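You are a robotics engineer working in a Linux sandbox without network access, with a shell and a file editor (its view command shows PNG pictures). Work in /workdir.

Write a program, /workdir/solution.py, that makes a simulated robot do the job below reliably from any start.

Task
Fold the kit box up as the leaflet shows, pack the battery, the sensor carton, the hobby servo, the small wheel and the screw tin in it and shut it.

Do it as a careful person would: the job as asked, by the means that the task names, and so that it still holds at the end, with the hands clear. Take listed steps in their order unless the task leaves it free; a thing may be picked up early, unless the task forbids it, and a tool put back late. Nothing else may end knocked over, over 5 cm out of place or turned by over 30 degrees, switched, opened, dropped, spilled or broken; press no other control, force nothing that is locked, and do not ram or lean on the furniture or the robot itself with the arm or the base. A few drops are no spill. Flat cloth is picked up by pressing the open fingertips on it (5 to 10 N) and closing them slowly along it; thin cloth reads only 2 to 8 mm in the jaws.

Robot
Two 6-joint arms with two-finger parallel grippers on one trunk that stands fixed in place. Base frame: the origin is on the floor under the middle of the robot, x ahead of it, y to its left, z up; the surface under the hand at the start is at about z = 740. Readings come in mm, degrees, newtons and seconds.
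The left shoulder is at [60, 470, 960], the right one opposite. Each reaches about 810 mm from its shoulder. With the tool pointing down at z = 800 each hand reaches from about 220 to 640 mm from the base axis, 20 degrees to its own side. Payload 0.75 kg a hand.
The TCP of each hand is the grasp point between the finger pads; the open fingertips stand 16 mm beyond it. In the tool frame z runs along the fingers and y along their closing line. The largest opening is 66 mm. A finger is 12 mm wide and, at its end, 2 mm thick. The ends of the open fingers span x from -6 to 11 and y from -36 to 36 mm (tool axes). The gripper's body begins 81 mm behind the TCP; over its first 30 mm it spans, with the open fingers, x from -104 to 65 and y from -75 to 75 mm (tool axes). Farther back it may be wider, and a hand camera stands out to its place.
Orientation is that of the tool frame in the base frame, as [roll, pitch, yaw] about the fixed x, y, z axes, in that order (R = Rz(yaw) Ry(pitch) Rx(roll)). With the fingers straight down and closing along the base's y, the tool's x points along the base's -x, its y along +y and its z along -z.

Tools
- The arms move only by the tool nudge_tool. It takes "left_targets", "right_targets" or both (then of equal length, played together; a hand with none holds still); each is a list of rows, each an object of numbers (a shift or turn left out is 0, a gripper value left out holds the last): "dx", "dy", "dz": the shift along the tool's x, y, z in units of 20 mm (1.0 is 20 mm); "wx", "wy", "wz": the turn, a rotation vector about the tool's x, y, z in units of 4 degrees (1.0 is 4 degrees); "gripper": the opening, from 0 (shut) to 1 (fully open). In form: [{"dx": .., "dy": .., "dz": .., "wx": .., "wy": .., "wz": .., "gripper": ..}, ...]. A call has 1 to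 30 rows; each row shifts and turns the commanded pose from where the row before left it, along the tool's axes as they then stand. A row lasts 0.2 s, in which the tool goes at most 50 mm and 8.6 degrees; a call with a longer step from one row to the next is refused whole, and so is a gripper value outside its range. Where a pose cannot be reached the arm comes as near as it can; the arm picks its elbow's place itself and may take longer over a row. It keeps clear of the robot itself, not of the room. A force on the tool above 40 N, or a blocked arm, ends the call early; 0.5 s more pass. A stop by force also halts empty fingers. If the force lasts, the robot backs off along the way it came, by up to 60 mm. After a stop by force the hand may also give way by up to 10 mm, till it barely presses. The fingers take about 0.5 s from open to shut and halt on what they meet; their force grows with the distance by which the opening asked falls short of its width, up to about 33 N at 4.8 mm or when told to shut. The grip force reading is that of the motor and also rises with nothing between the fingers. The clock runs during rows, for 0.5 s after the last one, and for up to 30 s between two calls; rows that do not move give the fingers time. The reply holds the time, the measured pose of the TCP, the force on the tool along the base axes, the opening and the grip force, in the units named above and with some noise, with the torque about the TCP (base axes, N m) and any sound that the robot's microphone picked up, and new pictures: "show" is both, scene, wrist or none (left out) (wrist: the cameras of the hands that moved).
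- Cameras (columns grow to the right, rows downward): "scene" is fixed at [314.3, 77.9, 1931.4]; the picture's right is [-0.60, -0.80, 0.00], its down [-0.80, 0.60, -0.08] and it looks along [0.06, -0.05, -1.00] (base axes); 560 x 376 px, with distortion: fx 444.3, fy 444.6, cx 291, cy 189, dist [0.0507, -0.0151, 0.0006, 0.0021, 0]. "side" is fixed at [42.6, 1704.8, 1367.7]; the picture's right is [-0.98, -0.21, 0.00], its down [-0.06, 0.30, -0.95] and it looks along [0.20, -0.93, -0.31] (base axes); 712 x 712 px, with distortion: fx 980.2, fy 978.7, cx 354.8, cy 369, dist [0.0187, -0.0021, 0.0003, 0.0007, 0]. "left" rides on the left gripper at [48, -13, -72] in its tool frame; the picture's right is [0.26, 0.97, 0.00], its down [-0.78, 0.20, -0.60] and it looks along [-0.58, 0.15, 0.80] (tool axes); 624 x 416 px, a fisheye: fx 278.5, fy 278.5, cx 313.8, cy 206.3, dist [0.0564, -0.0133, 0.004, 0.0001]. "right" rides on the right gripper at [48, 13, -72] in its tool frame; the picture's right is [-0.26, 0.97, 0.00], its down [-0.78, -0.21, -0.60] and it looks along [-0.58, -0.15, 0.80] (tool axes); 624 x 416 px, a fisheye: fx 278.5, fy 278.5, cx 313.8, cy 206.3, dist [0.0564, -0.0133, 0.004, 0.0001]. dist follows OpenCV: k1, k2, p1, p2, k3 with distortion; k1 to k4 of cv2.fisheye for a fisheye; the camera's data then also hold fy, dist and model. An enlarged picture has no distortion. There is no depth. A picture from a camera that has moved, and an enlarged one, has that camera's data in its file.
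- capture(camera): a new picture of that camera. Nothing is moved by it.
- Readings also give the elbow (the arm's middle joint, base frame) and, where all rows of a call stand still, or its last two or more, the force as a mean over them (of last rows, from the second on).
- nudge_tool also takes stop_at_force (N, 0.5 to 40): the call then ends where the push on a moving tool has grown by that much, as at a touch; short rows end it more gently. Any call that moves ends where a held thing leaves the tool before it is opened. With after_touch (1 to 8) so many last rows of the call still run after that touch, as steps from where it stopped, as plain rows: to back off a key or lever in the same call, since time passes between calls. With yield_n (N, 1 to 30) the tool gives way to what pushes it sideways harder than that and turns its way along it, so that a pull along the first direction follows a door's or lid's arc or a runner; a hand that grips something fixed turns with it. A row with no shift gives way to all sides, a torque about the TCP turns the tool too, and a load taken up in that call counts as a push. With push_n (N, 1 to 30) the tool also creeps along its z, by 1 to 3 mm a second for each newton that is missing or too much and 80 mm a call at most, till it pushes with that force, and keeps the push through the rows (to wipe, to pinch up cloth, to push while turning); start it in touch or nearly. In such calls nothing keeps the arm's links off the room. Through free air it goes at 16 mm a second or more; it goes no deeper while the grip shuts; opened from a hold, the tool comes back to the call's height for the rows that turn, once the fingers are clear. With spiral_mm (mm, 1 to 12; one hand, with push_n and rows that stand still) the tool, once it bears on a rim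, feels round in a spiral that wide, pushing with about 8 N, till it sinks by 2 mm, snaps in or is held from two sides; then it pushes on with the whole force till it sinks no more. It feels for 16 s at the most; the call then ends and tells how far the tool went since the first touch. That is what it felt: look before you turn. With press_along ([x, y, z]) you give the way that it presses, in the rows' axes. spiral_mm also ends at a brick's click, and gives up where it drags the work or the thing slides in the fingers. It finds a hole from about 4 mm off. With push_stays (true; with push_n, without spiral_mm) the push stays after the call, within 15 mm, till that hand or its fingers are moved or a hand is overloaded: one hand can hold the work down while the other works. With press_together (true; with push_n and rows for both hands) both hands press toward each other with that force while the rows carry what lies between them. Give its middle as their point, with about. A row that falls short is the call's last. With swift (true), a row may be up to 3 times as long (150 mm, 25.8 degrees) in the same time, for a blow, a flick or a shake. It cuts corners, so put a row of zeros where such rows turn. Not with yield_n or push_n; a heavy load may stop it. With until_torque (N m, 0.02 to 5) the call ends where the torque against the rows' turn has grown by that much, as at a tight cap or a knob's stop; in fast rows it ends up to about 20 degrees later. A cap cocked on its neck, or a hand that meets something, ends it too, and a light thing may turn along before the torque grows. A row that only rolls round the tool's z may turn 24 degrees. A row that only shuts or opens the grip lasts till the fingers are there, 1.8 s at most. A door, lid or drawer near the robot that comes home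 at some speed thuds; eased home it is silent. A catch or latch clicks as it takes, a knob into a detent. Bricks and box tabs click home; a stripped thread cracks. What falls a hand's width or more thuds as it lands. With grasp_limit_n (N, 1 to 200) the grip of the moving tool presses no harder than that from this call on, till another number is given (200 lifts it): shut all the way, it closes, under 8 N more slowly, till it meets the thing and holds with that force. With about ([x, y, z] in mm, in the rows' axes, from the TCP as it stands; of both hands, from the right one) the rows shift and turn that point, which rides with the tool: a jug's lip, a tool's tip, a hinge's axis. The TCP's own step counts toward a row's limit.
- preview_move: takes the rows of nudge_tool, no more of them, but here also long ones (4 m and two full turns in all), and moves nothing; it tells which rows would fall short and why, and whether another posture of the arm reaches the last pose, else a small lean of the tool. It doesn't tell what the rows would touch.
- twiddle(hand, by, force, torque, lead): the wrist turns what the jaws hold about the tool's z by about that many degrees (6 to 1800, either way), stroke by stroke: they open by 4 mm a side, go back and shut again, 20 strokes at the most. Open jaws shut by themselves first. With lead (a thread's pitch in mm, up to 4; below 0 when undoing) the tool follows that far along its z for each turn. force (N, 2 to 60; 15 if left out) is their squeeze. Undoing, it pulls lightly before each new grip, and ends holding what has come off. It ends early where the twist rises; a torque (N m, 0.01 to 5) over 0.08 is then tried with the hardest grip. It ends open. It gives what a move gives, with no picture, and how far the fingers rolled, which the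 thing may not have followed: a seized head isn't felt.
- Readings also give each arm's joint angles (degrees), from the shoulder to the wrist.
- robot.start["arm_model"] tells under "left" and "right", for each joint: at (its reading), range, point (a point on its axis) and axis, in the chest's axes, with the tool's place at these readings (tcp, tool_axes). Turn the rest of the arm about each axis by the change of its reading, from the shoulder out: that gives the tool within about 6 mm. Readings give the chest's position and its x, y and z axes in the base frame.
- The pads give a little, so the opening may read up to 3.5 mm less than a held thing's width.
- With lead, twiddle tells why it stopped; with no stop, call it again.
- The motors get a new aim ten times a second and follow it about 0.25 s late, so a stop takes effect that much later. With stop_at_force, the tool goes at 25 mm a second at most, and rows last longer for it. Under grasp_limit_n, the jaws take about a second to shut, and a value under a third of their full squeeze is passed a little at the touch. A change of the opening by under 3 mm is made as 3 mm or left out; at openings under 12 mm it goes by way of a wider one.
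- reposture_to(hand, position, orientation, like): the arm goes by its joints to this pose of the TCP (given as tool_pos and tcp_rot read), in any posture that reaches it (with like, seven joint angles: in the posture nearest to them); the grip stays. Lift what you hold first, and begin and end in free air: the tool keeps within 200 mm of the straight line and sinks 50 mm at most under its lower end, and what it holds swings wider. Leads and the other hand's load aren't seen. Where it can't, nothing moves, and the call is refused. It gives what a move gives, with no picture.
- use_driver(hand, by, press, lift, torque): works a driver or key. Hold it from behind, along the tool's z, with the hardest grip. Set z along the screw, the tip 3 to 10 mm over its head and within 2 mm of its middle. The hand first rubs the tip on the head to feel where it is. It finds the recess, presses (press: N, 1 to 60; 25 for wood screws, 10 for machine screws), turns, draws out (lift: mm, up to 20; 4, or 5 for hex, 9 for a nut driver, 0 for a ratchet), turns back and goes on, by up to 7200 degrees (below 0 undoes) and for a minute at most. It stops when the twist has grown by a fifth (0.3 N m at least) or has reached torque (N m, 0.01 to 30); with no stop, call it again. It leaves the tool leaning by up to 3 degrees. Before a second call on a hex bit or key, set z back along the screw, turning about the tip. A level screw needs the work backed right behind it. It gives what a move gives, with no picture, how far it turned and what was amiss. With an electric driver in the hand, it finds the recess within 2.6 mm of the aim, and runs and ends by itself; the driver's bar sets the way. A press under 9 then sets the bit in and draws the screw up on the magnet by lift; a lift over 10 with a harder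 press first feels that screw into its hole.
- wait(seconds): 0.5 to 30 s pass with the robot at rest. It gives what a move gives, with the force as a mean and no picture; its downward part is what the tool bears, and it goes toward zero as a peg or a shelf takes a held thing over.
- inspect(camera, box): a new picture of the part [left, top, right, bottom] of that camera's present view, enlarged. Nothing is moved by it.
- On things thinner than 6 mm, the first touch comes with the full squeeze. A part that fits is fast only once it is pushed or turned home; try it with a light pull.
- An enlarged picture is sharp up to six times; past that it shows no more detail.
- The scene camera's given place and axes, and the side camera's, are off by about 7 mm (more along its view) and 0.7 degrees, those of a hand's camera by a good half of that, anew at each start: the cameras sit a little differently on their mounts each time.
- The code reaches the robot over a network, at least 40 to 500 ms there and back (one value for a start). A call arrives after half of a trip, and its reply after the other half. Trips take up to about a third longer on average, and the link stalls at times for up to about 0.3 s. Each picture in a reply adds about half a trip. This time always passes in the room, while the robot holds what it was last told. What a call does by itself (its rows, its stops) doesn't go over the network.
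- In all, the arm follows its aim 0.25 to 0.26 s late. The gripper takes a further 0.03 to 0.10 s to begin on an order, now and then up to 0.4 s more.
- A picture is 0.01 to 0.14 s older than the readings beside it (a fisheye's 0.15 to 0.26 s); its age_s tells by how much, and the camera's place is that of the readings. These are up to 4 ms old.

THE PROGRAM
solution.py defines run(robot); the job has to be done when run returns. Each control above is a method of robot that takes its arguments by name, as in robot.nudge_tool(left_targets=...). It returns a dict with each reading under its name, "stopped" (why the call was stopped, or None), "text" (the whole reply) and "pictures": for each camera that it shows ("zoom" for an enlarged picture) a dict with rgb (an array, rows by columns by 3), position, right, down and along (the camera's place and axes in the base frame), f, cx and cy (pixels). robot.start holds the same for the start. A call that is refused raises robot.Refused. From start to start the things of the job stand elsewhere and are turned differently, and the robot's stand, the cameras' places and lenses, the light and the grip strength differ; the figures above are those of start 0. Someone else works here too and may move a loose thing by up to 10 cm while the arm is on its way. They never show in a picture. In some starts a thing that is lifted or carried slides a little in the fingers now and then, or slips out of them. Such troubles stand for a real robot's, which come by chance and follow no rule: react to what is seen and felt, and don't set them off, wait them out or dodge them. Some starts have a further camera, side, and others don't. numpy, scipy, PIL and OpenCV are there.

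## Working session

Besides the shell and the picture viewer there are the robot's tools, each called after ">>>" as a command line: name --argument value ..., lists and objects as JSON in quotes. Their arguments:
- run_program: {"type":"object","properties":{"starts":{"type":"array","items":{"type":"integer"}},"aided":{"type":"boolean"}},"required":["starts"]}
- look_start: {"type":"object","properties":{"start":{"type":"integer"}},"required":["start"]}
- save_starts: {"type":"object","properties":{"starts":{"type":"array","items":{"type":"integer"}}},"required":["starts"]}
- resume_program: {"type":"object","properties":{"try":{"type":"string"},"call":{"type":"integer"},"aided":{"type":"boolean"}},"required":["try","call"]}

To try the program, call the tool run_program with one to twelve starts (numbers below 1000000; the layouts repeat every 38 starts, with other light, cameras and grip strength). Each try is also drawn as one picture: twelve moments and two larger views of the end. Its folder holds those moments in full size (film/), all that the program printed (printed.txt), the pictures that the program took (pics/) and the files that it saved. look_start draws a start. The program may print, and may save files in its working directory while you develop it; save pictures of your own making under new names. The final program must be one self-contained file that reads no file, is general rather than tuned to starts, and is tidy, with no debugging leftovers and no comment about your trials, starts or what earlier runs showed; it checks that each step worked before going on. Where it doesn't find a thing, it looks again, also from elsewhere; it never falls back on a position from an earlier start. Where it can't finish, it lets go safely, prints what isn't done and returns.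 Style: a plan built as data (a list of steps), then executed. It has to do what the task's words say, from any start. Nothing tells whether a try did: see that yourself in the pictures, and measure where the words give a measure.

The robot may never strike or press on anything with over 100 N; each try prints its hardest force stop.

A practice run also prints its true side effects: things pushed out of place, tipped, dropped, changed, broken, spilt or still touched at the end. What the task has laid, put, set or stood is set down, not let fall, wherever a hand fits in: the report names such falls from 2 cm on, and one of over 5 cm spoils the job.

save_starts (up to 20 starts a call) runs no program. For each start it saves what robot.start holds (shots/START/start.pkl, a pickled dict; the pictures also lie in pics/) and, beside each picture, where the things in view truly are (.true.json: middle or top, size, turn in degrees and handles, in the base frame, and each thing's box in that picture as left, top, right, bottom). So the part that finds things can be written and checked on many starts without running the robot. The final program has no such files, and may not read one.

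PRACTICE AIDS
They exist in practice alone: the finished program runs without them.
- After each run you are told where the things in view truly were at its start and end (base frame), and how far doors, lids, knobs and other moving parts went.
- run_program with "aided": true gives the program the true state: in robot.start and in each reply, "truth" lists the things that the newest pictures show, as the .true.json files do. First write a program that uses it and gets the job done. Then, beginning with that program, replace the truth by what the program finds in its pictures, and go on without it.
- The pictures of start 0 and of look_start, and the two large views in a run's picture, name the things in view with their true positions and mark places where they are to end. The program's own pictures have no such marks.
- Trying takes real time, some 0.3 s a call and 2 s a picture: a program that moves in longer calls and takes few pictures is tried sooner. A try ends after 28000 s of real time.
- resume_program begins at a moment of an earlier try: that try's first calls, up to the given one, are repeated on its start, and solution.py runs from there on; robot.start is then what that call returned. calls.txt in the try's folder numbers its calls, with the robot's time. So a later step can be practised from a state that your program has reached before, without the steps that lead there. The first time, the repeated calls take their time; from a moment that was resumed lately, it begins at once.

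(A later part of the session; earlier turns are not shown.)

```bash
cd /workdir; sed -n 288,486p src/h_job.py
```

```text
        return np.linalg.norm((item.at - was)[:2]) < 14 and abs(wrap(item.at[2] - was[2], 180)) < 15

    def open_place(self, item, arm):
        """The place in the open to which a thing is best drawn."""
        p, outlines = item.top_point(), [other.top() for other in self.others(item)] + [footprint(self.box)]
        outlines += [] if self.stand is None else [self.stand]

        def freedom(to):
            gaps = [distance_to(np.linspace(p, to, 8), outline) for outline in outlines]
            return min(min(0, d[1:].min() - min(d[0], item.radius + 5)) * 8 for d in gaps) - np.linalg.norm(to - p)

        places = self.free_places(item, arm, [footprint(self.box)], 45)[:300] + Z * THICK
        return max(places[np.linalg.norm(places - p, axis=1) > 25], key=freedom)

    def plan_rake(self, item, arm, to):
        """How far from its middle, and with which tool axes, the hand gets at a thing's top to draw it to a place."""
        inward, around, options = arm.inward(item.at), self.around(item), []
        for aside, tilt, swing, turn in lattice((0, item.width / 2 - 10), (-22, -12, 0, 12, 22, 31, 39),
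                                                range(-30, 31, 15), range(-100, 101, 25)):
            toward, p = rot(Z * swing) @ inward, item.top_point() + aside * inward
            R = aim(-Z * cosd(tilt) - toward * sind(tilt), rot(Z * turn) @ toward)
            space = min(BERTH, room(arm.furniture, p, R, 0))
            if arm.easy(p, R) and space > 0 and room(around, p, R, 0) > 5:
                awkward = aside + abs(tilt) + abs(swing) / 4 + abs(turn) / 8
                options.append((space - awkward / 20, space, aside * inward, R))
        for slack in (3, BERTH):
            for _, space, aside, R in sorted(options, key=lambda option: -option[0])[:60]:
                first, *ways = sum(rake_ways(item.top_point() + aside, to + aside, R), [])
                if (all(arm.easy(way.p, way.R) and room(around, way.p, way.R, 0) > 5 for way in [first] + ways)
                        and arm.fits(arm.route(first, 100) + ways, max(-2, space - slack))):
                    return aside, R
        raise Failed('the %s is out of reach' % item.name)

    def rake(self, item, arm):
        """Draws a thing that an upright hand cannot take into the open, with the fingertips on its top."""
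        to = self.open_place(item, arm)
        aside, R = self.plan_rake(item, arm, to)
        if not self.stays(item, arm, rake_ways(item.top_point() + aside, to + aside, R)[0][0]):
            return
        aside, R = self.plan_rake(item, arm, to)
        p = item.top_point() + aside + 2 * Z
        self.move(arm, rake_ways(p, to + aside, R)[0], 65)
        for _ in range(4):
            if arm.force[2] < 13:
                p = p - 1.5 * Z
                self.move(arm, touching(p, R, 9, dwell=1))
        if abs(arm.tip()[2] - arm.goal[0][2]) > 7:
            raise Failed('the fingertips did not land on the ' + item.name)
        self.move(arm, rake_ways(p, vec(*to[:2], min(to[2], p[2])) + aside, R)[1])
        item.at[:2] = to[:2]
        self.spot(item)

    def grip_axes(self, item, arm):
        """Tool axes for taking a thing from above, with as much room as may be; None if there is none."""
        p, inward, around = item.grip_point(), arm.inward(item.at), self.around(item)
        first, step = (rot(Z * item.at[2]) @ X, 180) if item.period else (inward, 30)
        options = [aim(-Z, rot(Z * turn) @ first) for turn in range(0, 360, step)]
        options = [(min(12, room(around, p, R, item.opening)), R) for R in options if R[:, 0] @ inward > -.88
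                   and min(room(arm.furniture, p + Z * h, R, OPENING) for h in (0, 30, 60)) > BERTH]
        options = [(space + 4 * R[:, 0] @ inward, R) for space, R in options if space > 3]
        return max(options, key=lambda option: option[0])[1] if options and arm.span(p) < 590 else None

    def grasp(self, item):
        """Takes a thing that was just seen; returns the hand and the thing's middle on its underside in tool axes."""
        for _ in range(7):
            arm, yaw = self.nearest(item.at), item.at[2]
            R = self.grip_axes(item, arm)
            if R is None:
                self.rake(item, arm)
            elif self.stays(item, arm, Way(vec(*item.at[:2], TABLE + 65), R)):
                break
        else:
            raise Failed('the hand does not get at the ' + item.name)
        R = rot(Z * wrap(item.at[2] - yaw, 180)) @ R
        p = item.grip_point()
        self.move(arm, [Way(p + Z * 30, R, item.opening), Way(p, R, step=8)], step=20)
        if arm.tip()[2] - p[2] > 6:
            raise Failed('the hand met something at the ' + item.name)
        self.move(arm, Way(p, R, 0, dwell=5), grasp_limit_n=25)
        if abs(arm.width + 1.5 - item.width) > 5:
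            raise Failed('the %s is not properly in the fingers' % item.name)
        return arm, R.T @ (vec(*item.at[:2], TABLE) - p)

    def carry_ways(self, item, arm, p1, R1):
        """Ways that keep a gripped thing low, rise only to pass over the box, and go round the furniture."""
        p0, R0 = arm.pose()
        for corner in [p0] + [vec(min(p0[0], x), *p0[1:]) for x in self.box.at[0] + vec(70, 0)]:
            path = np.r_[np.linspace(p0, corner, 3)[:-1], np.linspace(corner, p1, 9)]
            turns = np.r_[0, 0, np.linspace(0, arm.heading(p1, R1) - arm.heading(corner, R0), 9)]
            off_box = distance_to(path, footprint(self.box)) - item.radius
            path[:, 2] = TABLE + np.interp(off_box, (25, 90), (HIGH + 23, 36))
            ways = [Way(p0 + Z * 12, R0, step=6)] + [arm.eased(Way(p, rot(Z * a) @ R0)) for p, a in zip(path, turns)]
            apart = gap(self.furniture, path)
            if apart.min() >= min(apart[0] - 2, item.radius + BERTH) and arm.fits(ways, BERTH):
                break
        return ways

    def carry(self, item, arm, offset, to, R, before_setting_down=None):
        """Carries a gripped thing to a place and sets it down there."""
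        (p0, R0), p1 = arm.pose(), to - R @ offset
        ways = self.carry_ways(item, arm, p1, R)
        try:
            self.move(arm, ways, step=25, laden=True)
            if before_setting_down:
                to, R = before_setting_down()
                p1 = to - R @ offset
            self.move(arm, [arm.eased(Way(vec(*p1[:2], ways[-1].p[2]), R)), Way(p1 + Z * 10, R, step=12),
                            Way(p1 - Z, R, push=-3 * Z, step=3)], laden=True)
            if abs(arm.width + 1.5 - item.width) > 6:
                raise Failed('the %s slipped from the fingers' % item.name)
            if np.linalg.norm((arm.tip() - p1)[:2]) > 12 or arm.tip()[2] - p1[2] > THICK + 6:
                raise Failed('the %s does not go down to its place' % item.name)
        except Failed:
            item.at[:2] = arm.tip()[:2]
            if arm.width > item.width / 2:
                self.move(arm, [Way(p0 + Z * 30, R0), Way(p0, R0, step=5)], HIGH + 23)
                item.at[:2] = p0[:2]
            raise
        p = vec(*p1[:2], max(p1[2], arm.tip()[2] - 2))
        self.move(arm, [Way(p, R, min(OPENING, item.width + 10), dwell=3), Way(p + Z * 25, R, step=8),
                        arm.eased(Way(vec(*p[:2], TABLE + 95), R))], step=20)
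        item.at = vec(*to[:2], item.at[2] + rotvec(R @ R0.T)[2])

    # -- the steps

    def work_place(self, y, which):
        return vec(self.window[which][1] - 12, self.near * y, 90 + 90 * self.near)

    def clear(self):
        """Moves the things that lie where the blank and the fingers will pass."""
        sweep = between(self.box, self.work_place(50, FAR), 4)
        places = [self.box.moved(self.work_place(50, which)) for which in (FAR, NEAR)]
        keep_out = [np.vstack([footprint(box) for box in sweep]),
                    np.vstack([box.point(np.c_[WORK_ROOM, np.zeros(len(WORK_ROOM))]) for box in places])]

        def in_the_way(item):
            return any(distance_to([item.at], outline)[0] < item.radius + 4 for outline in keep_out)

        for item in self.items.values():
            if item.at is not None and in_the_way(item):
                self.spot(item)
                if in_the_way(item):
                    arm, offset = self.grasp(item)
                    self.carry(item, arm, offset, self.free_places(item, arm, keep_out, 20)[0], arm.goal[1])

    def slide(self, y, which, focus):
        """Drags the box square to the robot and its floor to this y, with room for a hand at one side of the focus."""
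        box, goal, (least, most) = self.box, self.work_place(y, which), self.window[which]

        def lies_well():
            return (least < box.point(0, focus, 0)[0] < most and abs(box.at[1] - goal[1]) < 20
                    and abs(wrap(goal[2] - box.at[2])) < 6)

        if lies_well():
            return
        for _ in range(5):
            self.look(self.rear, self.vantage(250, 150, 10))
            if lies_well():
                return
            self.holds.clear()
            self.hold_floor(self.front, -180 if box.fold['front'] < 20 else -35, force=10)
            self.hold(self.rear, (0, 285, CARD), lean(box, (0, 1), 8, (0, 1)), 10)
            rows = 2 + int(np.linalg.norm(vec(*(goal - box.at)[:2], 4 * wrap(goal[2] - box.at[2]))) / 9)
            sweep, paths = between(box, goal, rows), {}
            for arm in self.hands.arms:
                p, R = arm.goal
                P = [b.point(box.local(p)) for b in sweep]
                along = unit(P[-1] - P[0])
                force = 10.5 + 3.5 * along @ arm.inward(p)
                paths[arm] = [arm.eased(Way(a, b.R @ box.R.T @ R, push=force * (.45 * along - Z)))
                              for a, b in zip(P, sweep)]
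                paths[arm][-1].dwell = 2
                paths[arm].append(Way(P[-1], paths[arm][-1].R, push=-force * Z, dwell=1))
            box.at = goal.copy()
            self.hands.move(paths)
        raise Failed('the box does not follow the hands')

    def pinch(self, arm, cut, width, rest, turn):
        self.move(arm, pinch_ways(cut, width, rest, turn)[0], 60, step=15)
        u, z = cut.finger(arm, -1)
        if abs(z - CARD) > 7:
            raise Failed('the finger did not land beside the crease')
        self.move(arm, pinch_ways(cut, width, rest, turn, -u)[1], step=15, grasp_limit_n=12 if rest < 3 else 10)
        arm.nudge = arm.nudge + Z * (CARD - z)

    def fold_panel(self, arm, pin, name, crease, pitches, size, most, press, least, ears=(), drag=0.):
        """Starts a panel's crease by pinching, then bends it to most, until it stays at least at an angle."""
        box, pinched = self.box, False
        for _ in range(8):
            cut = Cut(box, *crease, pitches[0])
            ways = [cut.over(-55), cut.over(30)] if name != 'flap' else [cut.over(-20), self.vantage(420, 110)]
            angle = self.gauge(arm, name, np.arange(0, 125, 4.), ways, ears if box.fold[name] > 50 else ())
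            if angle >= least:
                return
            self.hold_floor(self.front if arm is self.rear else self.rear, *pin)
            pinched = angle < (16 if pinched else 28)
            if pinched:
                self.pinch(arm, Cut(box, *crease, pitches[0]), size[0], max(0, angle), 32)
                box.fold[name] += 9
```

```bash
cd /workdir; cat src/e_track.py; cat dev/regress.py
```

```text
def panel_rims():
    """Points along every panel's outline, flat: panel's number, place, outward direction, whether it is a cut."""
    rims = [edge_points(panel[3]) for panel in PANELS.values()]
    index = np.repeat(range(len(rims)), [len(P) for P, _ in rims])
    P, N = map(np.vstack, zip(*rims))
    cut = ~np.any([in_outline(panel[3], P + .5 * N) for panel in PANELS.values()], 0)
    return index, np.c_[P, np.full(len(P), CARD / 2)], np.c_[N, np.zeros(len(N))], cut


RIM_PANEL, RIM_AT, RIM_AWAY, RIM_CUT = panel_rims()
SHAPES = [np.vstack([np.linspace((*a, CARD / 2), (*b, CARD / 2), 2 + int(np.linalg.norm(b - a) / 25))[:-1]
                     for a, b in zip(panel[3], np.roll(panel[3], -1, 0))]) for panel in PANELS.values()]


def placed(box):
    """Turn and shift of every panel in the base frame."""
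    R, t = map(np.array, zip(*box.frames().values()))
    return box.R @ R, box.point(t)


def rim_points(frames, k, flat):
    """Where the rim points with these numbers and flat places now are."""
    R, t = frames
    return np.einsum('nij,nj->ni', R[RIM_PANEL[k]], flat) + t[RIM_PANEL[k]]


def first_hit(frames, eye, rays):
    """How far each ray goes before it meets card, and how squarely that face looks up."""
    best, up = np.full(len(rays), np.inf), np.zeros(len(rays))
    for R, t, panel in zip(*frames, PANELS.values()):
        o, d = (eye - t) @ R, rays @ R
        with np.errstate(divide='ignore', invalid='ignore'):
            far = np.nan_to_num((CARD / 2 - o[2]) / d[:, 2], posinf=-1, neginf=-1)
        hit = (far > 0) & (far < best) & in_outline(panel[3], o[:2] + d[:, :2] * far[:, None])
        best[hit], up[hit] = far[hit], R[2, 2] * np.sign(o[2] - CARD / 2)
    return best, up


def visible_rims(view, box, among=None):
    """The rim points that should show: numbers, flat places, pixels, normals, the colour that falls there, and
    how many pixels farther out the table should show (0 if it should not)."""
    frames = placed(box)
    k = np.arange(len(RIM_AT)) if among is None else np.flatnonzero(among[RIM_PANEL])
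    R = frames[0][RIM_PANEL[k]]
    mid, away = rim_points(frames, k, RIM_AT[k]), np.einsum('nij,nj->ni', R, RIM_AWAY[k])
    facing = (unit(view.p - mid) * R[:, :, 2]).sum(1)
    half = np.sign(facing)[:, None] * CARD / 2
    u, n = view.across(mid + half * R[:, :, 2], np.cross(away, R[:, :, 2]), away)
    keep = view.inside(u) & (np.abs(facing) > .12) & (unit(mid - view.p) @ view.R[:, 2] > .2)
    if not keep.any():
        return None
    k, R, mid, facing, half, u, n = (a[keep] for a in (k, R, mid, facing, half, u, n))
    far, lit = np.linalg.norm(mid - view.p, axis=1), R[:, 2, 2] * np.sign(facing) > .5
    cut_face = (((view.project(mid - half * R[:, :, 2]) - u) * n).sum(1) * RIM_CUT[k]).clip(0)
    clear = first_hit(frames, view.p, view.rays(u - 3 * n))[0] > far - 3 - 2 / np.abs(facing) - far * .015
    behind, up = first_hit(frames, view.p, view.rays(u + (2.5 + cut_face)[:, None] * n))
    table = np.isinf(behind) & (view.sample(view.board, u) < .5)
    shows = table | np.where(lit, cut_face > 1.2, RIM_CUT[k] & (up > .8))
    good = clear & shows & (view.sample(view.hidden, u) < .5)
    if not good.any():
        return None
    outer = ~lit & (cut_face > 0)
    flat = RIM_AT[k] + np.where(outer[:, None], -half, half) * Z
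    void = table & (view.sample(view.void, u) > .5)
    colour = np.select([lit[:, None], void[:, None], table[:, None]], [X, Y, X - Z], -X)
    blue = np.where(table & ~void, np.where(outer, 0, cut_face) + 3.5, 0)
    return [a[good] for a in (k, flat, u + (outer * cut_face)[:, None] * n, n, colour, blue)]


def colour_edges(view, u, n, colour, reach):
    """Looks across each point for the nearest strong fall of its colour."""
    s = np.arange(-reach - 3, reach + 3.1, .5)
    uv = u[:, None] + s[None, :, None] * n[:, None]
    rgb, hidden = view.sample(view.rgb, uv), view.sample(view.hidden, uv)
    signal, level = (rgb * colour[:, None]).sum(2), (rgb[..., 0] + rgb[..., 2]) / 2
    i, k = np.arange(6, len(s) - 6), np.arange(len(u))
    before, step, after = (signal[:, i - 2 + d] - signal[:, i + 2 + d] for d in (-1, 0, 1))
    share = step / (level[:, i] + 15)
    good = (share > .11) & (step >= before) & (step >= after) & (hidden[:, i] < .5) & view.inside(uv[:, i])
    score = np.where(good, np.log(share.clip(.01, .3)) - np.abs(s[i]) / reach, -9)
    j = score.argmax(1)
    a, b, c = before[k, j], step[k, j], after[k, j]
    off = s[i[j]] + .25 * (c - a) / np.maximum(2 * b - a - c, 1e-3)
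    return score[k, j] > -9, u + off[:, None] * n


def carried_by(name):
    """Which panels turn with this crease."""
    def hangs(panel):
        return panel == name or panel != 'floor' and hangs(PANELS[panel][0])
    return np.array([hangs(panel) for panel in PANELS])


def rim_score(view, rims):
    """Counts the rim points that a picture shows, less half of those that it does not."""
    if not rims:
        return 0
    u, n, colour, blue = rims[2:]
    met, at = colour_edges(view, u, n, colour, 3.5)
    met &= (blue == 0) | (view.sample(view.bare, at + blue[:, None] * n) > -.3)
    return 1.5 * met.sum() - .5 * len(met)


def cover(views, box):
    """How many more pixels of card than of bare table lie within the box's shape."""
    outlines, total = [(R @ points.T).T + t for points, R, t in zip(SHAPES, *placed(box))], 0
    for view in views:
        shape = np.zeros(view.hidden.shape, np.uint8)
        for outline in np.split(view.project(np.vstack(outlines)), np.cumsum(list(map(len, outlines)))[:-1]):
            cv2.fillPoly(shape, [np.int32(outline.clip(-2000, 2000) * 16)], 1, shift=4)
        total -= cv2.sumElems(view.bare * shape)[0]
    return total


def fold_score(box, views, creases):
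    """How well the pictures show the rims of the panels that turn with some creases."""
    among = np.any([carried_by(name) for name in creases], 0)
    return sum(rim_score(view, visible_rims(view, box, among)) for view in views)


def scan(box, views, folds):
    """Folds the box in that of these ways which the pictures bear out best; returns its rim score."""
    boxes = [box.folded(fold) for fold in folds]
    covers = np.array([cover(views, other) for other in boxes])
    likely = covers.argsort()[::-1][:40]
    scores = np.array([fold_score(boxes[i], views, folds[0]) for i in likely])
    best = np.argmax(scores + covers[likely] / 100)
    box.fold.update(folds[likely[best]])
    return scores[best]


def settle(misses, x, spread):
    """One step of a fit that is not led astray by wild misses, and that expects x to be 0 give or take spread."""
    r, step = misses(x), np.zeros(len(x))
    J = np.column_stack([misses(x + d) - r for d in .01 * np.eye(len(x))]) / .01
    for _ in range(12):
        weighted = J.T / (1 + (r + J @ step) ** 2)
        step = -np.linalg.solve(weighted @ J + np.diag(spread ** -2.), weighted @ r + x / spread ** 2)
    return x + step


def track(box, views, creases, unsure, reaches):
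    """Fits the box's place and some creases to pictures, leaving out what turns with the unsure ones.

    Returns the share of the rim that was met, across and along the box."""
    sure = ~np.any([carried_by(name) for name in (None, *unsure)], 0)
    at0, fold0, eyes = box.at.copy(), [box.fold[c] for c in creases], [(view.p, view.R) for view in views]
    spread = np.r_[7, 7, 1.7, np.full(len(creases), 7), np.tile(np.repeat((.17, .07), 3), len(views))]
    x = np.zeros(len(spread))

    def edges(x):
        box.at = at0 + x[:3]
        box.fold.update(zip(creases, fold0 + x[3:3 + len(creases)]))
        for view, (p, R), y in zip(views, eyes, x[3 + len(creases):].reshape(-1, 6)):
            view.p, view.R = p + y[:3], rot(y[3:]) @ R
        frames = placed(box)
        return np.concatenate([((view.project(rim_points(frames, k, flat)) - u) * n).sum(1)
                               for view, k, flat, n, _, u in found])

    for reach in reaches:
        rims = [(view, visible_rims(view, box, sure)) for view in views]
        found = [(view, r[0], r[1], r[3], *colour_edges(view, *r[2:5], reach)) for view, r in rims if r]
        if not found:
            return np.zeros(2)
        k, good = (np.concatenate([f[i] for f in found]) for i in (1, 4))
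        for _ in range(2):
            x = settle(lambda x: edges(x)[good] / max(.7, reach / 5), x, spread)
        met = good & (np.abs(edges(x)) < 2)
    across = np.abs(RIM_AWAY[k, 0]) > .7
    steps = np.vstack([np.diff(r[2], axis=0, prepend=0) for _, r in rims if r])
    length = np.linalg.norm(steps, axis=1).clip(0, 5) / 5
    return vec(*[(length[met & kind].sum() + 3) / (length[kind].sum() + 6) for kind in (across, ~across)])


def locate(expected, views, creases=(), folds=None):
    """Tracks the box from where it should be, and from round about if it is not plainly there.

    Returns the box, the share of its rim that was met, and the score of the best of the folds."""
    loose, tried = [name for name in expected.loose if name not in creases], []
    loose += [('front ear', s) for s in (1, -1) if expected.fold['inner'] > 85]

    def start_from(at, handicap):
        box, score = expected.moved(at), np.inf
        for view in views:
            view.place()
        shares = track(box, views, creases, loose + list(folds[0] if folds else ()), (24, 14, 8, 4, 2.5))
        if folds:
            score = scan(box, views, folds)
            shares = max(shares, track(box, views, creases, loose, (6, 4, 2.5)), key=min)
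            score = max(score, fold_score(box, views, folds[0]) - 20)
        tried.append((shares.sum() - handicap, box, shares.min(), score))
        return max(tried, key=lambda t: t[0])[1:]

    box, share, score = start_from(expected.at, 0)
    if share < .65 or np.linalg.norm((box.at - expected.at) * (1, 1, 5)) > 12:
        for shift in (X, -X, Y, -Y):
            box, share, score = start_from(expected.at + 24 * shift, .08)
        at, pivot = box.at, views[0].on_level(views[0].c, TABLE)[0, :2]
        for turn in (4, -4, 8, -8):
            box, share, score = start_from(vec(*pivot + rot(Z * turn)[:2, :2] @ (at[:2] - pivot), at[2] + turn), .08)
    return box, share, score


def bright_from(view, box):
    """Seen from low in front: at what height over the front wall's foot the lit lid or flap begins."""
    heights = np.arange(25, 165, .5)
    points = box.point(lattice(np.linspace(-35, 35, 15), (-END,), heights))
    light = np.median(view.sample(view.red, view.project(points)).reshape(15, -1), 0)
    rise = np.convolve(light, np.r_[np.linspace(0, 1, 24), np.linspace(-1, 0, 24)], 'valid')
    i = 23 + rise.argmax()
    return heights[i] if light[i + 4:i + 20].sum() > 1.45 * light[i - 20:i - 4].sum() else np.inf
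# usage: regress.py 'RUNS*' ...   (env SRC, OFF, ALL)
exec(open('/workdir/dev/vlib.py').read())
from multiprocessing import Pool
_track=track
def track(*a):
    global CNT; CNT+=1; return _track(*a)
def short(name): return name if isinstance(name, str) else ('R' if name[1] > 0 else 'L') + ''.join(w[0] for w in name[0].split())
def folds_of(cs):
    c=cs[0]
    if c=='front': return [{'front': a, 'top': .2 * b + b * b / 800, 'inner': .8 * b - b * b / 800} for a in (0, *range(10, 92, 5)) for b in (*range(0, 40, 4), *range(40, 181, 10))]
    if c=='lid': return [{c:a} for a in np.arange(56, 93, 1.5)]
    if c=='back': return [{'back': a, 'lid': b} for a in range(0, 91, 5) for b in range(0, 91, 5) if b < 1.2 * a + 10]+[{'back': a * 2 / 3, 'lid': a / 3} for a in np.arange(1.5, 20, 1.5)]
    if 'ear' in c[0]: return [{c:a} for a in np.arange(-72,116,5.)]
    return [{c:a} for a in np.arange(0,125,4.)]
def one(job, keep=False):
    global CNT; CNT=0
    run,ns,at,scanned,cs=job; L=[load(run,n) for n in ns]; box,_,T,true=L[-1]; views=[l[1] for l in L]; true={k:v for l in L for k,v in l[3].items()}
    if os.environ.get('OFF'):
        rng=np.random.default_rng(ns[0]); a=rng.uniform(0,6.28); r=float(os.environ['OFF']); box.at=box.at+(r*np.cos(a),r*np.sin(a),rng.normal()*r/8)
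    t0=time.time(); b,share,score=locate(box,views,cs,folds_of(cs) if scanned else None)
    t=T['kit box']; err=np.r_[b.at[:2]-t['centre'][:2],wrap(b.at[2]-t['yaw'])]
    r=(run,ns,share,CNT//(1+scanned),score,scanned,[(short(c),b.fold[c],true.get(c,np.nan)) for c in cs],err,time.time()-t0)
    return (r,b,views) if keep else r
def show(r): print(r[0],r[1],'%.2f/%d s%.0f'%r[2:5],' '.join('%s=%.0f(%.0f)'%c for c in r[6]),r[7],'%.1fs'%r[8])
if __name__=='__main__':
    if ':' in sys.argv[1]:
        ims=[];labels=[]
        for a in sys.argv[1:]:
            run,n=a.split(':'); job,=[(run,*l) for l in looks(run) if int(n) in l[0]]; r,b,views=one(job,True); show(r)
            ims+=[overlay(v,b) for v in views]; labels+=[a]*len(views)
        mont(ims,'/workdir/tmp/a.png',3 if len(ims)>4 else 2,630 if len(ims)>4 else 800,labels); sys.exit()
    jobs=[(run,*l) for run in runs(*sys.argv[1:]) for l in looks(run) if os.path.exists(f'/workdir/runs/{run}/v{l[0][0]:03d}.pkl')]
    if os.environ.get('ONLY'): jobs=[j for j in jobs if j[4] and re.match(os.environ['ONLY'],short(j[4][0]))]
    t=time.time()
    with Pool(2) as p: R=p.map(one,jobs,4)
    e=np.array([c[1]-c[2] for r in R if r[5] for c in r[6][:1]]); e=np.abs(e[~np.isnan(e)])
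    print(len(R),'looks %.0f s; mean share %.3f'%(time.time()-t,np.mean([r[2] for r in R])),'share<.65:',sum(r[2]<.65 for r in R),'angle err median %.1f, >4: %d, >7: %d of %d'%(np.median(e),(e>4).sum(),(e>7).sum(),len(e)))
    if os.environ.get('OFF'):
        ok=np.array([np.abs(r[7][:2]).max()<9 and abs(r[7][2])<2.5 for r in R]); s=np.array([r[2] for r in R])
        print('right',np.histogram(s[ok],np.arange(.2,1.15,.1))[0],'wrong',np.histogram(s[~ok],np.arange(.2,1.15,.1))[0],sum(s<.2))
        R=[r for r,o,x in zip(R,ok,s) if not o and x>.65]
    for r in R:
        if os.environ.get('ALL') or any(abs(c[1]-c[2])>6 for c in r[6]) or r[2]<.56 or r[5] and r[4]<8 or np.abs(r[7][:2]).max()>10: show(r)
```

```bash
cd /workdir; cat src/c_cam.py; cat src/d_box.py
```

```text
# ---------------------------------------------------------------- pictures

class View:
    """One picture with its lens and its place; p and R may be replaced by better values."""

    def __init__(self, pic):
        self.p = np.array(pic['position'], float)
        self.R = nearest_rotation(np.column_stack([pic['right'], pic['down'], pic['along']]))
        self.f, self.c = vec(pic['f'], pic.get('fy', pic['f'])), vec(pic['cx'], pic['cy'])
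        self.model, self.k = pic.get('model'), pic.get('dist')
        self.rgb = cv2.GaussianBlur(pic['rgb'].astype(np.float32), (0, 0), .7)
        self.size = vec(*pic['rgb'].shape[1::-1])
        red, blue = self.rgb[..., 0], self.rgb[..., 2]
        self.red, self.blueness = red.copy(), (blue - red) / (blue + red + 20)
        dark = (self.rgb.max(2) < .18 * np.percentile(red, 97)) & (blue < 1.25 * red + 4)
        dark = cv2.morphologyEx(dark.astype(np.float32), cv2.MORPH_OPEN, np.ones((9, 9)))
        self.hidden = cv2.dilate(dark, np.ones((11, 11)))
        self.void = self.board = self.bare = None
        self.arm = None
        self.table_hue, self.table_level = self.table_colour()

    def table_colour(self):
        """Hue and brightness of the blue table, as logarithms."""
        xs, ys = np.meshgrid(np.arange(250, 700, 12.), np.arange(-560, 560, 12.))
        P = np.c_[xs.ravel(), ys.ravel(), np.full(xs.size, TABLE)]
        uv = self.project(P)
        log = np.log(self.sample(self.rgb, uv)[self.inside(uv) & (unit(P - self.p) @ self.R[:, 2] > .3)] + 6)
        if len(log) < 20:
            return vec(-.23, .27), 4.
        blue = log[:, 2] - log[:, 0]
        log = log[blue >= np.percentile(blue, 92) - .2]
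        return np.median(log[:, ::2] - log[:, 1:2], 0), np.median(log[:, 1])

    def lens(self, Q):
        """Pixels of points given in the camera's axes."""
        k = self.k
        if self.model == 'fisheye':
            r = np.hypot(Q[..., 0], Q[..., 1]) + 1e-9
            t = np.arctan2(r, Q[..., 2])
            m = Q[..., :2] * (t * np.polyval([k[3], k[2], k[1], k[0], 1], t * t) / r)[..., None]
        else:
            m = Q[..., :2] / np.maximum(Q[..., 2:], 1e-6)
            if self.model:
                x, y = m[..., 0], m[..., 1]
                r2 = np.minimum(x * x + y * y, 2)
                g = np.polyval([k[4], k[1], k[0], 1], r2)
                m = np.stack([x * g + 2 * k[2] * x * y + k[3] * (r2 + 2 * x * x),
                              y * g + 2 * k[3] * x * y + k[2] * (r2 + 2 * y * y)], -1)
        return m * self.f + self.c

    def project(self, P):
        return self.lens((P - self.p) @ self.R)

    def rays(self, uv):
        uv = np.array(uv, float).reshape(-1, 2)
        m = (uv - self.c) / self.f
        if self.model == 'fisheye':
            d, k = np.linalg.norm(m, axis=1) + 1e-9, self.k
            t = d
            for _ in range(8):
                t = d / np.polyval([k[3], k[2], k[1], k[0], 1], t * t)
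            return np.c_[m * (np.sin(t) / d)[:, None], np.cos(t)] @ self.R.T
        Q = np.c_[m, np.ones(len(m))]
        for _ in range(6):
            Q[:, :2] += (uv - self.lens(Q)) / self.f
        return unit(Q) @ self.R.T

    def on_level(self, uv, z):
        d = self.rays(uv)
        return self.p + d * ((z - self.p[2]) / np.minimum(d[:, 2], -1e-3))[:, None]

    def inside(self, uv, rim=3):
        return np.all((uv > rim) & (uv < self.size - 1 - rim), axis=-1)

    def sample(self, image, uv):
        flat = uv.reshape(len(uv), -1, 2).astype(np.float32)
        out = cv2.remap(image, flat[..., 0], flat[..., 1], cv2.INTER_LINEAR, borderValue=0)
        return out.reshape(uv.shape[:-1] + image.shape[2:])

    def ride_on(self, arm, edge=-np.inf, stand=None):
        """Notes the arm's state and the camera's given place in the tool's axes; edge: the x of the table's edge."""
        tcp, R = arm.reading
        self.arm, self.q, self.width = arm, arm.q.copy(), arm.width
        self.seat = R.T @ (self.p - tcp) - TIP, R.T @ self.R
        self.place()
        self.note_ground(edge, stand)
        return self

    def note_ground(self, edge, stand):
        """Where the room beyond the table's edge, the white leaflet or the bare table lies behind the card."""
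        columns, rows = (np.arange(3.5, n, 8) for n in self.size)
        x, y, _ = self.on_level(lattice(columns, rows), TABLE).T
        self.void, on_table = (cv2.resize(np.float32(where).reshape(len(columns), -1).T, self.hidden.shape[::-1])
                               for where in (x < edge, (x > edge) & (x < 850) & (np.abs(y) < 560)))
        self.hidden *= self.void < .1
        self.hide_fingers()
        self.board = np.zeros_like(self.void)
        if stand is not None:
            rim = np.vstack([np.linspace(stand[i], stand[j], 20) for i, j in ((0, 1), (1, 3), (3, 2), (2, 0))])
            rim = rim[unit(rim - self.p) @ self.R[:, 2] > -.5]
            if len(rim) > 2:
                cv2.fillPoly(self.board, [np.int32(self.project(rim))], 1)
        blue = self.blueness / (self.table_hue[1] - self.table_hue[0])
        self.bare = np.float32(np.clip(10 * blue - 1.8, self.board - 1, 1) * (1 - self.hidden) * on_table)

    def hide_fingers(self):
        p, R = self.in_tool(self.arm.mount)
        for side in (1, -1):
            rings = [lattice((-7 - .35 * h, 7 + .3 * h), side * (self.width / 2 + vec(-1, 4 + .42 * h)), (-h,))
                     for h in (-2, 15, 30, 42, 52, 60, 68)]
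            pixels = self.lens((np.array(rings) - p) @ R).astype(np.int32)
            for pair in zip(pixels, pixels[1:]):
                cv2.fillConvexPoly(self.hidden, cv2.convexHull(np.vstack(pair)), 1)

    def in_tool(self, mount):
        D = rot(mount[3:])
        return D @ self.seat[0] + mount[:3], D @ self.seat[1]

    def place(self):
        (p, R), (cp, cR) = self.arm.fk(self.q), self.in_tool(self.arm.mount)
        self.p, self.R = p + R @ cp, R @ cR

    def across(self, P, along, outward):
        """Pixels of edge points and the picture's direction across the edge, pointing outward."""
        u = self.project(P)
        t = self.project(P + along * .5) - u
        n = unit(np.c_[t[:, 1], -t[:, 0]])
        return u, n * np.sign(((self.project(P + outward * .5) - u) * n).sum(1))[:, None]


def card_edges(view, u, n, reach):
    """Looks across each edge point for the step from white card to blue table."""
    s = np.arange(-reach - 4, reach + 4.1, .5)
    uv = u[:, None] + s[None, :, None] * n[:, None]
    red, blue = view.sample(view.red, uv), view.sample(view.blueness, uv)
    i, k = np.arange(8, len(s) - 8), np.arange(len(u))
    before, step, after = (red[:, i - 2 + d] - red[:, i + 2 + d] for d in (-1, 0, 1))
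    good = ((np.maximum(blue[:, i + 5], blue[:, i + 8]) > blue[:, i - 6] + .1) & (red[:, i - 6] > 50)
            & (step > .12 * red[:, i - 6]) & (step >= before) & (step >= after))
    score = np.where(good, np.log(np.maximum(step, 1)) - np.abs(s[i]) / reach, -9)
    j = score.argmax(1)
    a, b, c = before[k, j], step[k, j], after[k, j]
    off = s[i[j]] + .25 * (c - a) / np.maximum(2 * b - a - c, 1e-3)
    return (score[k, j] > -9) & view.inside(u), u + off[:, None] * n


def finger_lines(width):
    """Points, directions and inner points of the fingers' silhouette near their tips (from TIP)."""
    P, T, inner = [], [], []
    for s in (1, -1):
        near, far, back = (vec(x, s * (width / 2 + e), 16.88) for x, e in ((8.2, .12), (-1.54, .12), (8.2, 2.55)))
        for a, b, parts in ((near, far, np.linspace(.2, .8, 5)),
                            (far, far + 40 * vec(-.35, s * .09, -1), np.linspace(.08, 1, 10)),
                            (back, back + 30 * vec(.21, s * .42, -1), np.linspace(.1, 1, 10))):
            for t in parts:
                P.append(a + t * (b - a))
                T.append(unit(b - a))
                inner.append(vec(0, s * (width / 2 + 3), 0))
    return np.array(P) - TIP, np.array(T), np.array(inner) - TIP


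def fit_mount(views):
    """How a hand's camera sits on its mount, from the outline of the open fingers."""
    def pixels(view, mount, P):
        p, R = view.in_tool(mount)
        return view.lens((P - p) @ R)

    mount = np.zeros(6)
    for reach in (25, 25, 15, 8, 4, 3):
        found = []
        for view in views:
            P, T, inner = finger_lines(view.width)
            u = pixels(view, mount, P)
            t = pixels(view, mount, P + T) - u
            n = unit(np.c_[t[:, 1], -t[:, 0]])
            n *= np.sign(((u - pixels(view, mount, inner)) * n).sum(1))[:, None]
            s = np.arange(-reach - 3, reach + 3.1, .5)
            light = view.sample(view.rgb, u[:, None] + s[None, :, None] * n[:, None]).max(2)
            i, k, root = np.arange(6, len(s) - 6), np.arange(len(u)), np.sqrt(light)
            step = np.where(light[:, i - 5] < 90, root[:, i + 2] - root[:, i - 2], 0)
            j = step.argmax(1)
            slope = np.stack([light[k, i[j] + d + 1] - light[k, i[j] + d - 1] for d in range(-4, 5)], 1).clip(0)
            off = s[i[j]] + .5 * (slope @ np.arange(-4, 5)) / (slope.sum(1) + 1e-6)
            good = step[k, j] > 1.5
            found.append((view, P[good], (u + off[:, None] * n)[good], n[good]))

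        def misses(m):
            edge = [((pixels(v, m, P) - u) * n).sum(1) / max(.4, reach / 6) for v, P, u, n in found]
            return np.r_[np.concatenate(edge) / np.sqrt(len(views)), m[:3] / 6, m[3:] / .4]

        mount = least_squares(misses, mount, loss='soft_l1', f_scale=.5).x
    return mount


# ---------------------------------------------------------------- the kit box
# Box axes: origin on the table under the floor's middle, y toward the lid, z up.

CARD = 2.8
SIDE, END, EAR, WALL = 91.6, 96.6, 93.2, 53.0
ROLL, LID_END, WING = 156.3, 332.4, 87.0


def mirrored(half):
    return np.array(list(half) + [(-x, y) for x, y in half[::-1]], float)


def make_panels():
    """name: (parent, point on the crease, direction away from it, outline when flat)."""
    panels = {
        'floor': (None, None, None, mirrored([(SIDE, -END), (SIDE, END)])),
        'front': ('floor', (0, -END), (0, -1), mirrored([(92.3, -END - WALL), (92.3, -101.7), (90.8, -END)])),
        'top': ('front', (0, -END - WALL), (0, -1), mirrored([(87.9, -ROLL), (88.3, -END - WALL)])),
        'inner': ('top', (0, -ROLL), (0, -1), mirrored(
            [(33, -206.4), (35.7, -209.4), (65.7, -209.4), (68.5, -206.4), (84.9, -206.4), (87.9, -ROLL)])),
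        'back': ('floor', (0, END), (0, 1), mirrored([(90.8, END), (90.8, END + WALL)])),
        'lid': ('back', (0, END + WALL), (0, 1), mirrored([(WING, END + WALL), (WING, LID_END)])),
        'flap': ('lid', (0, LID_END), (0, 1), mirrored([(81.6, LID_END), (69.7, 375.8)]))}
    ear = np.array([(94.5, EAR), (141.6, EAR), (141.6, 132), (131.5, 152.4), (94.5, 152.4)])
    wall = np.array([(SIDE, -EAR), (143.3, -EAR), (143.3, EAR), (SIDE, EAR)])
    wing = np.array([(WING, 155.8), (95, 157.6), (103, 162.8), (113, 173.4), (122.3, 187.5), (131, 204.8),
                     (131.4, 307.4), (WING, 325)])
    for s in (1, -1):
        panels['side', s] = 'floor', (s * SIDE, 0), (s, 0), (wall * (s, 1))[::s]
        panels['front ear', s] = ('side', s), (0, -EAR), (0, -1), (ear * (s, -1))[::-s]
        panels['back ear', s] = ('side', s), (0, EAR), (0, 1), (ear * (s, 1))[::s]
        panels['wing', s] = 'lid', (s * WING, 0), (s, 0), (wing * (s, 1))[::s]
    return panels


PANELS = make_panels()
SLOTS = [np.array([(x - 18.5, -92), (x - 18.5, -87.2), (x + 18.5, -87.2), (x + 18.5, -92)]) for x in (50.1, -50.1)]


def in_outline(outline, xy):
    """Which of the points lie inside a polygon."""
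    a, b = outline[:, None], np.roll(outline, -1, 0)[:, None]
    spans = (a[..., 1] > xy[:, 1]) != (b[..., 1] > xy[:, 1])
    at = a[..., 0] + (xy[:, 1] - a[..., 1]) * (b[..., 0] - a[..., 0]) / (b[..., 1] - a[..., 1] + 1e-9)
    return (spans & (xy[:, 0] < at)).sum(0) % 2 == 1


def edge_points(outline, step=5.0):
    """Points along an outline with their outward directions."""
    P, N = [], []
    for a, b in zip(outline, np.roll(outline, -1, 0)):
        length = np.linalg.norm(b - a)
        if length > 9:
            t = (b - a) / length
            for s in np.linspace(3, length - 3, max(1, int(length / step))):
                P.append(a + s * t)
                N.append((t[1], -t[0]))
    return np.array(P), np.array(N)


def blank_rim():
    """Points on the upper rim of the flat blank where the table shows beside it."""
    P, N = map(np.vstack, zip(*[edge_points(o) for o in [p[3] for p in PANELS.values()] + SLOTS]))
    free = ~np.any([in_outline(p[3], P + 4 * N) for p in PANELS.values()], 0)
    free |= np.any([in_outline(o, P + N) for o in SLOTS], 0)
    return np.c_[P, np.full(len(P), CARD)][free], np.c_[N, np.zeros(len(N))][free]


RIM, RIM_OUT = blank_rim()


class Box:
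    """Where the box lies and how far each crease is folded."""

    def __init__(self, x, y, yaw):
        self.at = vec(x, y, yaw)
        self.fold = {name: 0.0 for name in PANELS}
        self.loose = []                        # creases that are being worked on, and may stand at any angle

    @property
    def R(self):
        return rot(Z * self.at[2])

    @property
    def origin(self):
        return vec(self.at[0], self.at[1], TABLE)

    def point(self, *p):
        return np.asarray(p[0] if len(p) == 1 else p, float) @ self.R.T + self.origin

    def local(self, P):
        return (P - self.origin) @ self.R

    def moved(self, at):
        other = Box(*at)
        other.fold, other.loose = dict(self.fold), self.loose
        return other

    def folded(self, fold):
        other = self.moved(self.at)
        other.fold.update(fold)
        return other

    def outlines(self):
        """Each panel's corners as they now stand, in box axes."""
        return [np.c_[panel[3], np.full(len(panel[3]), CARD / 2)] @ R.T + t
                for panel, (R, t) in zip(PANELS.values(), self.frames().values())]

    def frames(self):
        """For each panel the turn and shift from its flat place to its folded one, in box axes."""
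        out = {}
        for name, (parent, crease, away, _) in PANELS.items():
            if parent is None:
                out[name] = np.eye(3), np.zeros(3)
                continue
            R, t = out[parent]
            D, pivot = rot(vec(away[1], -away[0], 0) * self.fold[name]), vec(*crease, CARD / 2)
            out[name] = R @ D, R @ (pivot - D @ pivot) + t
        return out


def find_box(view, box, yaws, within=np.inf, cell=4.0):
    """Puts the box where its shape best matches what is white in a picture from above; returns the match (0 to 1).

    Within a distance of its last place, all that is not table counts as card, since walls lie in shade."""
    xs, ys = np.arange(-150, 1000, cell), np.arange(-700, 700, cell)
    grid = np.stack(np.broadcast_arrays(xs[:, None], ys[None], TABLE + CARD), -1)
    uv = view.project(grid)
    rgb, blue = view.sample(view.rgb, uv), view.sample(view.blueness, uv)
    on_top = (grid[..., 0] > 230) & (grid[..., 0] < 700) & (np.abs(grid[..., 1]) < 550) & (rgb.max(2) > 25)
    split = np.mean(np.percentile(blue[on_top], [12, 75]))
    table = (blue > split) & (rgb[..., 2] > rgb[..., 1])
    near = cv2.blur(rgb[..., 2] * table, (61, 61)) / (cv2.blur(table.astype(np.float32), (61, 61)) + 1e-3)
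    white = ~table & (rgb.min(2) > .6 * rgb.max(2)) & (rgb.max(2) > near)
    shown = np.float32(np.where(table, -1, white | np.isfinite(within)))
    half, best = int(330 / cell), (-np.inf,)
    allowed = np.linalg.norm(grid[half:-half, half:-half] - box.point(0, 83, 0), axis=-1) < within
    for yaw in yaws:
        R, shape = rot(Z * yaw)[:2, :2], np.zeros((2 * half + 1,) * 2, np.uint8)
        for outline in box.outlines():
            corners = ((outline[:, :2] - (0, 83)) @ R.T / cell + half)[:, ::-1]
            cv2.fillPoly(shape, [np.round(corners * 16).astype(np.int32)], 1, shift=4)
        ring = cv2.dilate(shape, np.ones((9, 9), np.uint8)) - shape
        core = cv2.erode(shape, np.ones((9, 9), np.uint8))
        pattern = shape - .8 * core - ring.astype(np.float32)
        score = cv2.matchTemplate(shown, pattern.astype(np.float32), cv2.TM_CCORR) * allowed / np.abs(pattern).sum()
        i, j = np.unravel_index(score.argmax(), score.shape)
        if score[i, j] > best[0]:
            best = score[i, j], vec(xs[i + half], ys[j + half]) - R @ (0, 83), yaw
    box.at = vec(*best[1], best[2])
    return best[0]


class Sight:
    """A camera's place in box axes as found from edge points, and how sure it is."""

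    def __init__(self, view, box, P, u, n):
        self.view, self.count = view, len(P)
        self.p, self.R = box.local(view.p), box.R.T @ view.R

        def edge(x):
            return ((view.lens((P - self.p - x[:3]) @ (rot(x[3:]) @ self.R)) - u) * n).sum(1)

        J = np.column_stack([edge(e * .01) - edge(e * 0) for e in np.eye(6)]) / .01
        doubt = np.linalg.inv(J.T @ J + 1e-3 * np.eye(6)) + np.diag([.7 ** 2] * 3 + [.2 ** 2] * 3)
        self.weights = np.linalg.cholesky(np.linalg.inv(doubt)).T

    def miss(self, box):
        self.view.place()
        return np.r_[box.local(self.view.p) - self.p, rotvec(box.R.T @ self.view.R @ self.R.T)]


def fit_view(view, box, reaches, spread):
    """Moves a view until the flat blank's rim lies on the picture's; returns the edge points found."""
    P, N = box.point(RIM), RIM_OUT @ box.R.T
    p0, R0, x = view.p, view.R, np.zeros(6)
    pivot = p0 if view.arm is None else view.arm.fk(view.q)[0]

    def put(x):
        view.p, view.R = pivot + rot(x[3:]) @ (p0 - pivot) + x[:3], rot(x[3:]) @ R0

    def misses(x):
        put(x)
        edge = ((view.project(P[good]) - u[good]) * n[good]).sum(1)
        return np.r_[edge / max(.4, reach / 5), x[:3] / spread[0], x[3:] / spread[1]]

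    for reach in reaches:
        guess, n = view.across(P, np.cross(N, Z), N)
        good, u = card_edges(view, guess, n, reach)
        x = least_squares(misses, x, loss='cauchy', x_scale=[1, 1, 1, .3, .3, .3]).x
        put(x)
    good &= np.abs(((view.project(P) - u) * n).sum(1)) < .8
    return Sight(view, box, RIM[good], u[good], n[good])


def calibrate(box, sights):
    """Fits the arms' joint offsets and the blank's place to what the hands' cameras saw of it."""
    arms = list({sight.view.arm: None for sight in sights})
    at0, mounts = box.at.copy(), [arm.mount.copy() for arm in arms]
    spread = np.r_[[1.2, 1.2, 1.2, 2.5, 2.5, 2.5], [.1, .25, .5, .5], [1.5] * 3, [.7] * 3, [.3] * 3]

    def misses(x):
        box.at = at0 + x[:3]
        for arm, mount, y in zip(arms, mounts, x[3:].reshape(-1, 19)):
            arm.offset, arm.droop, arm.shift, arm.mount = y[:6], np.r_[0, y[6:10], 0], y[10:13], mount + y[13:]
        return np.concatenate([x / np.r_[30, 30, 2, np.tile(spread, len(arms))]]
                              + [sight.weights @ sight.miss(box) for sight in sights])

    fit = least_squares(misses, np.zeros(3 + 19 * len(arms)), loss='soft_l1', f_scale=2, max_nfev=15)
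    return np.sqrt(np.mean(misses(fit.x)[len(fit.x):] ** 2))
```

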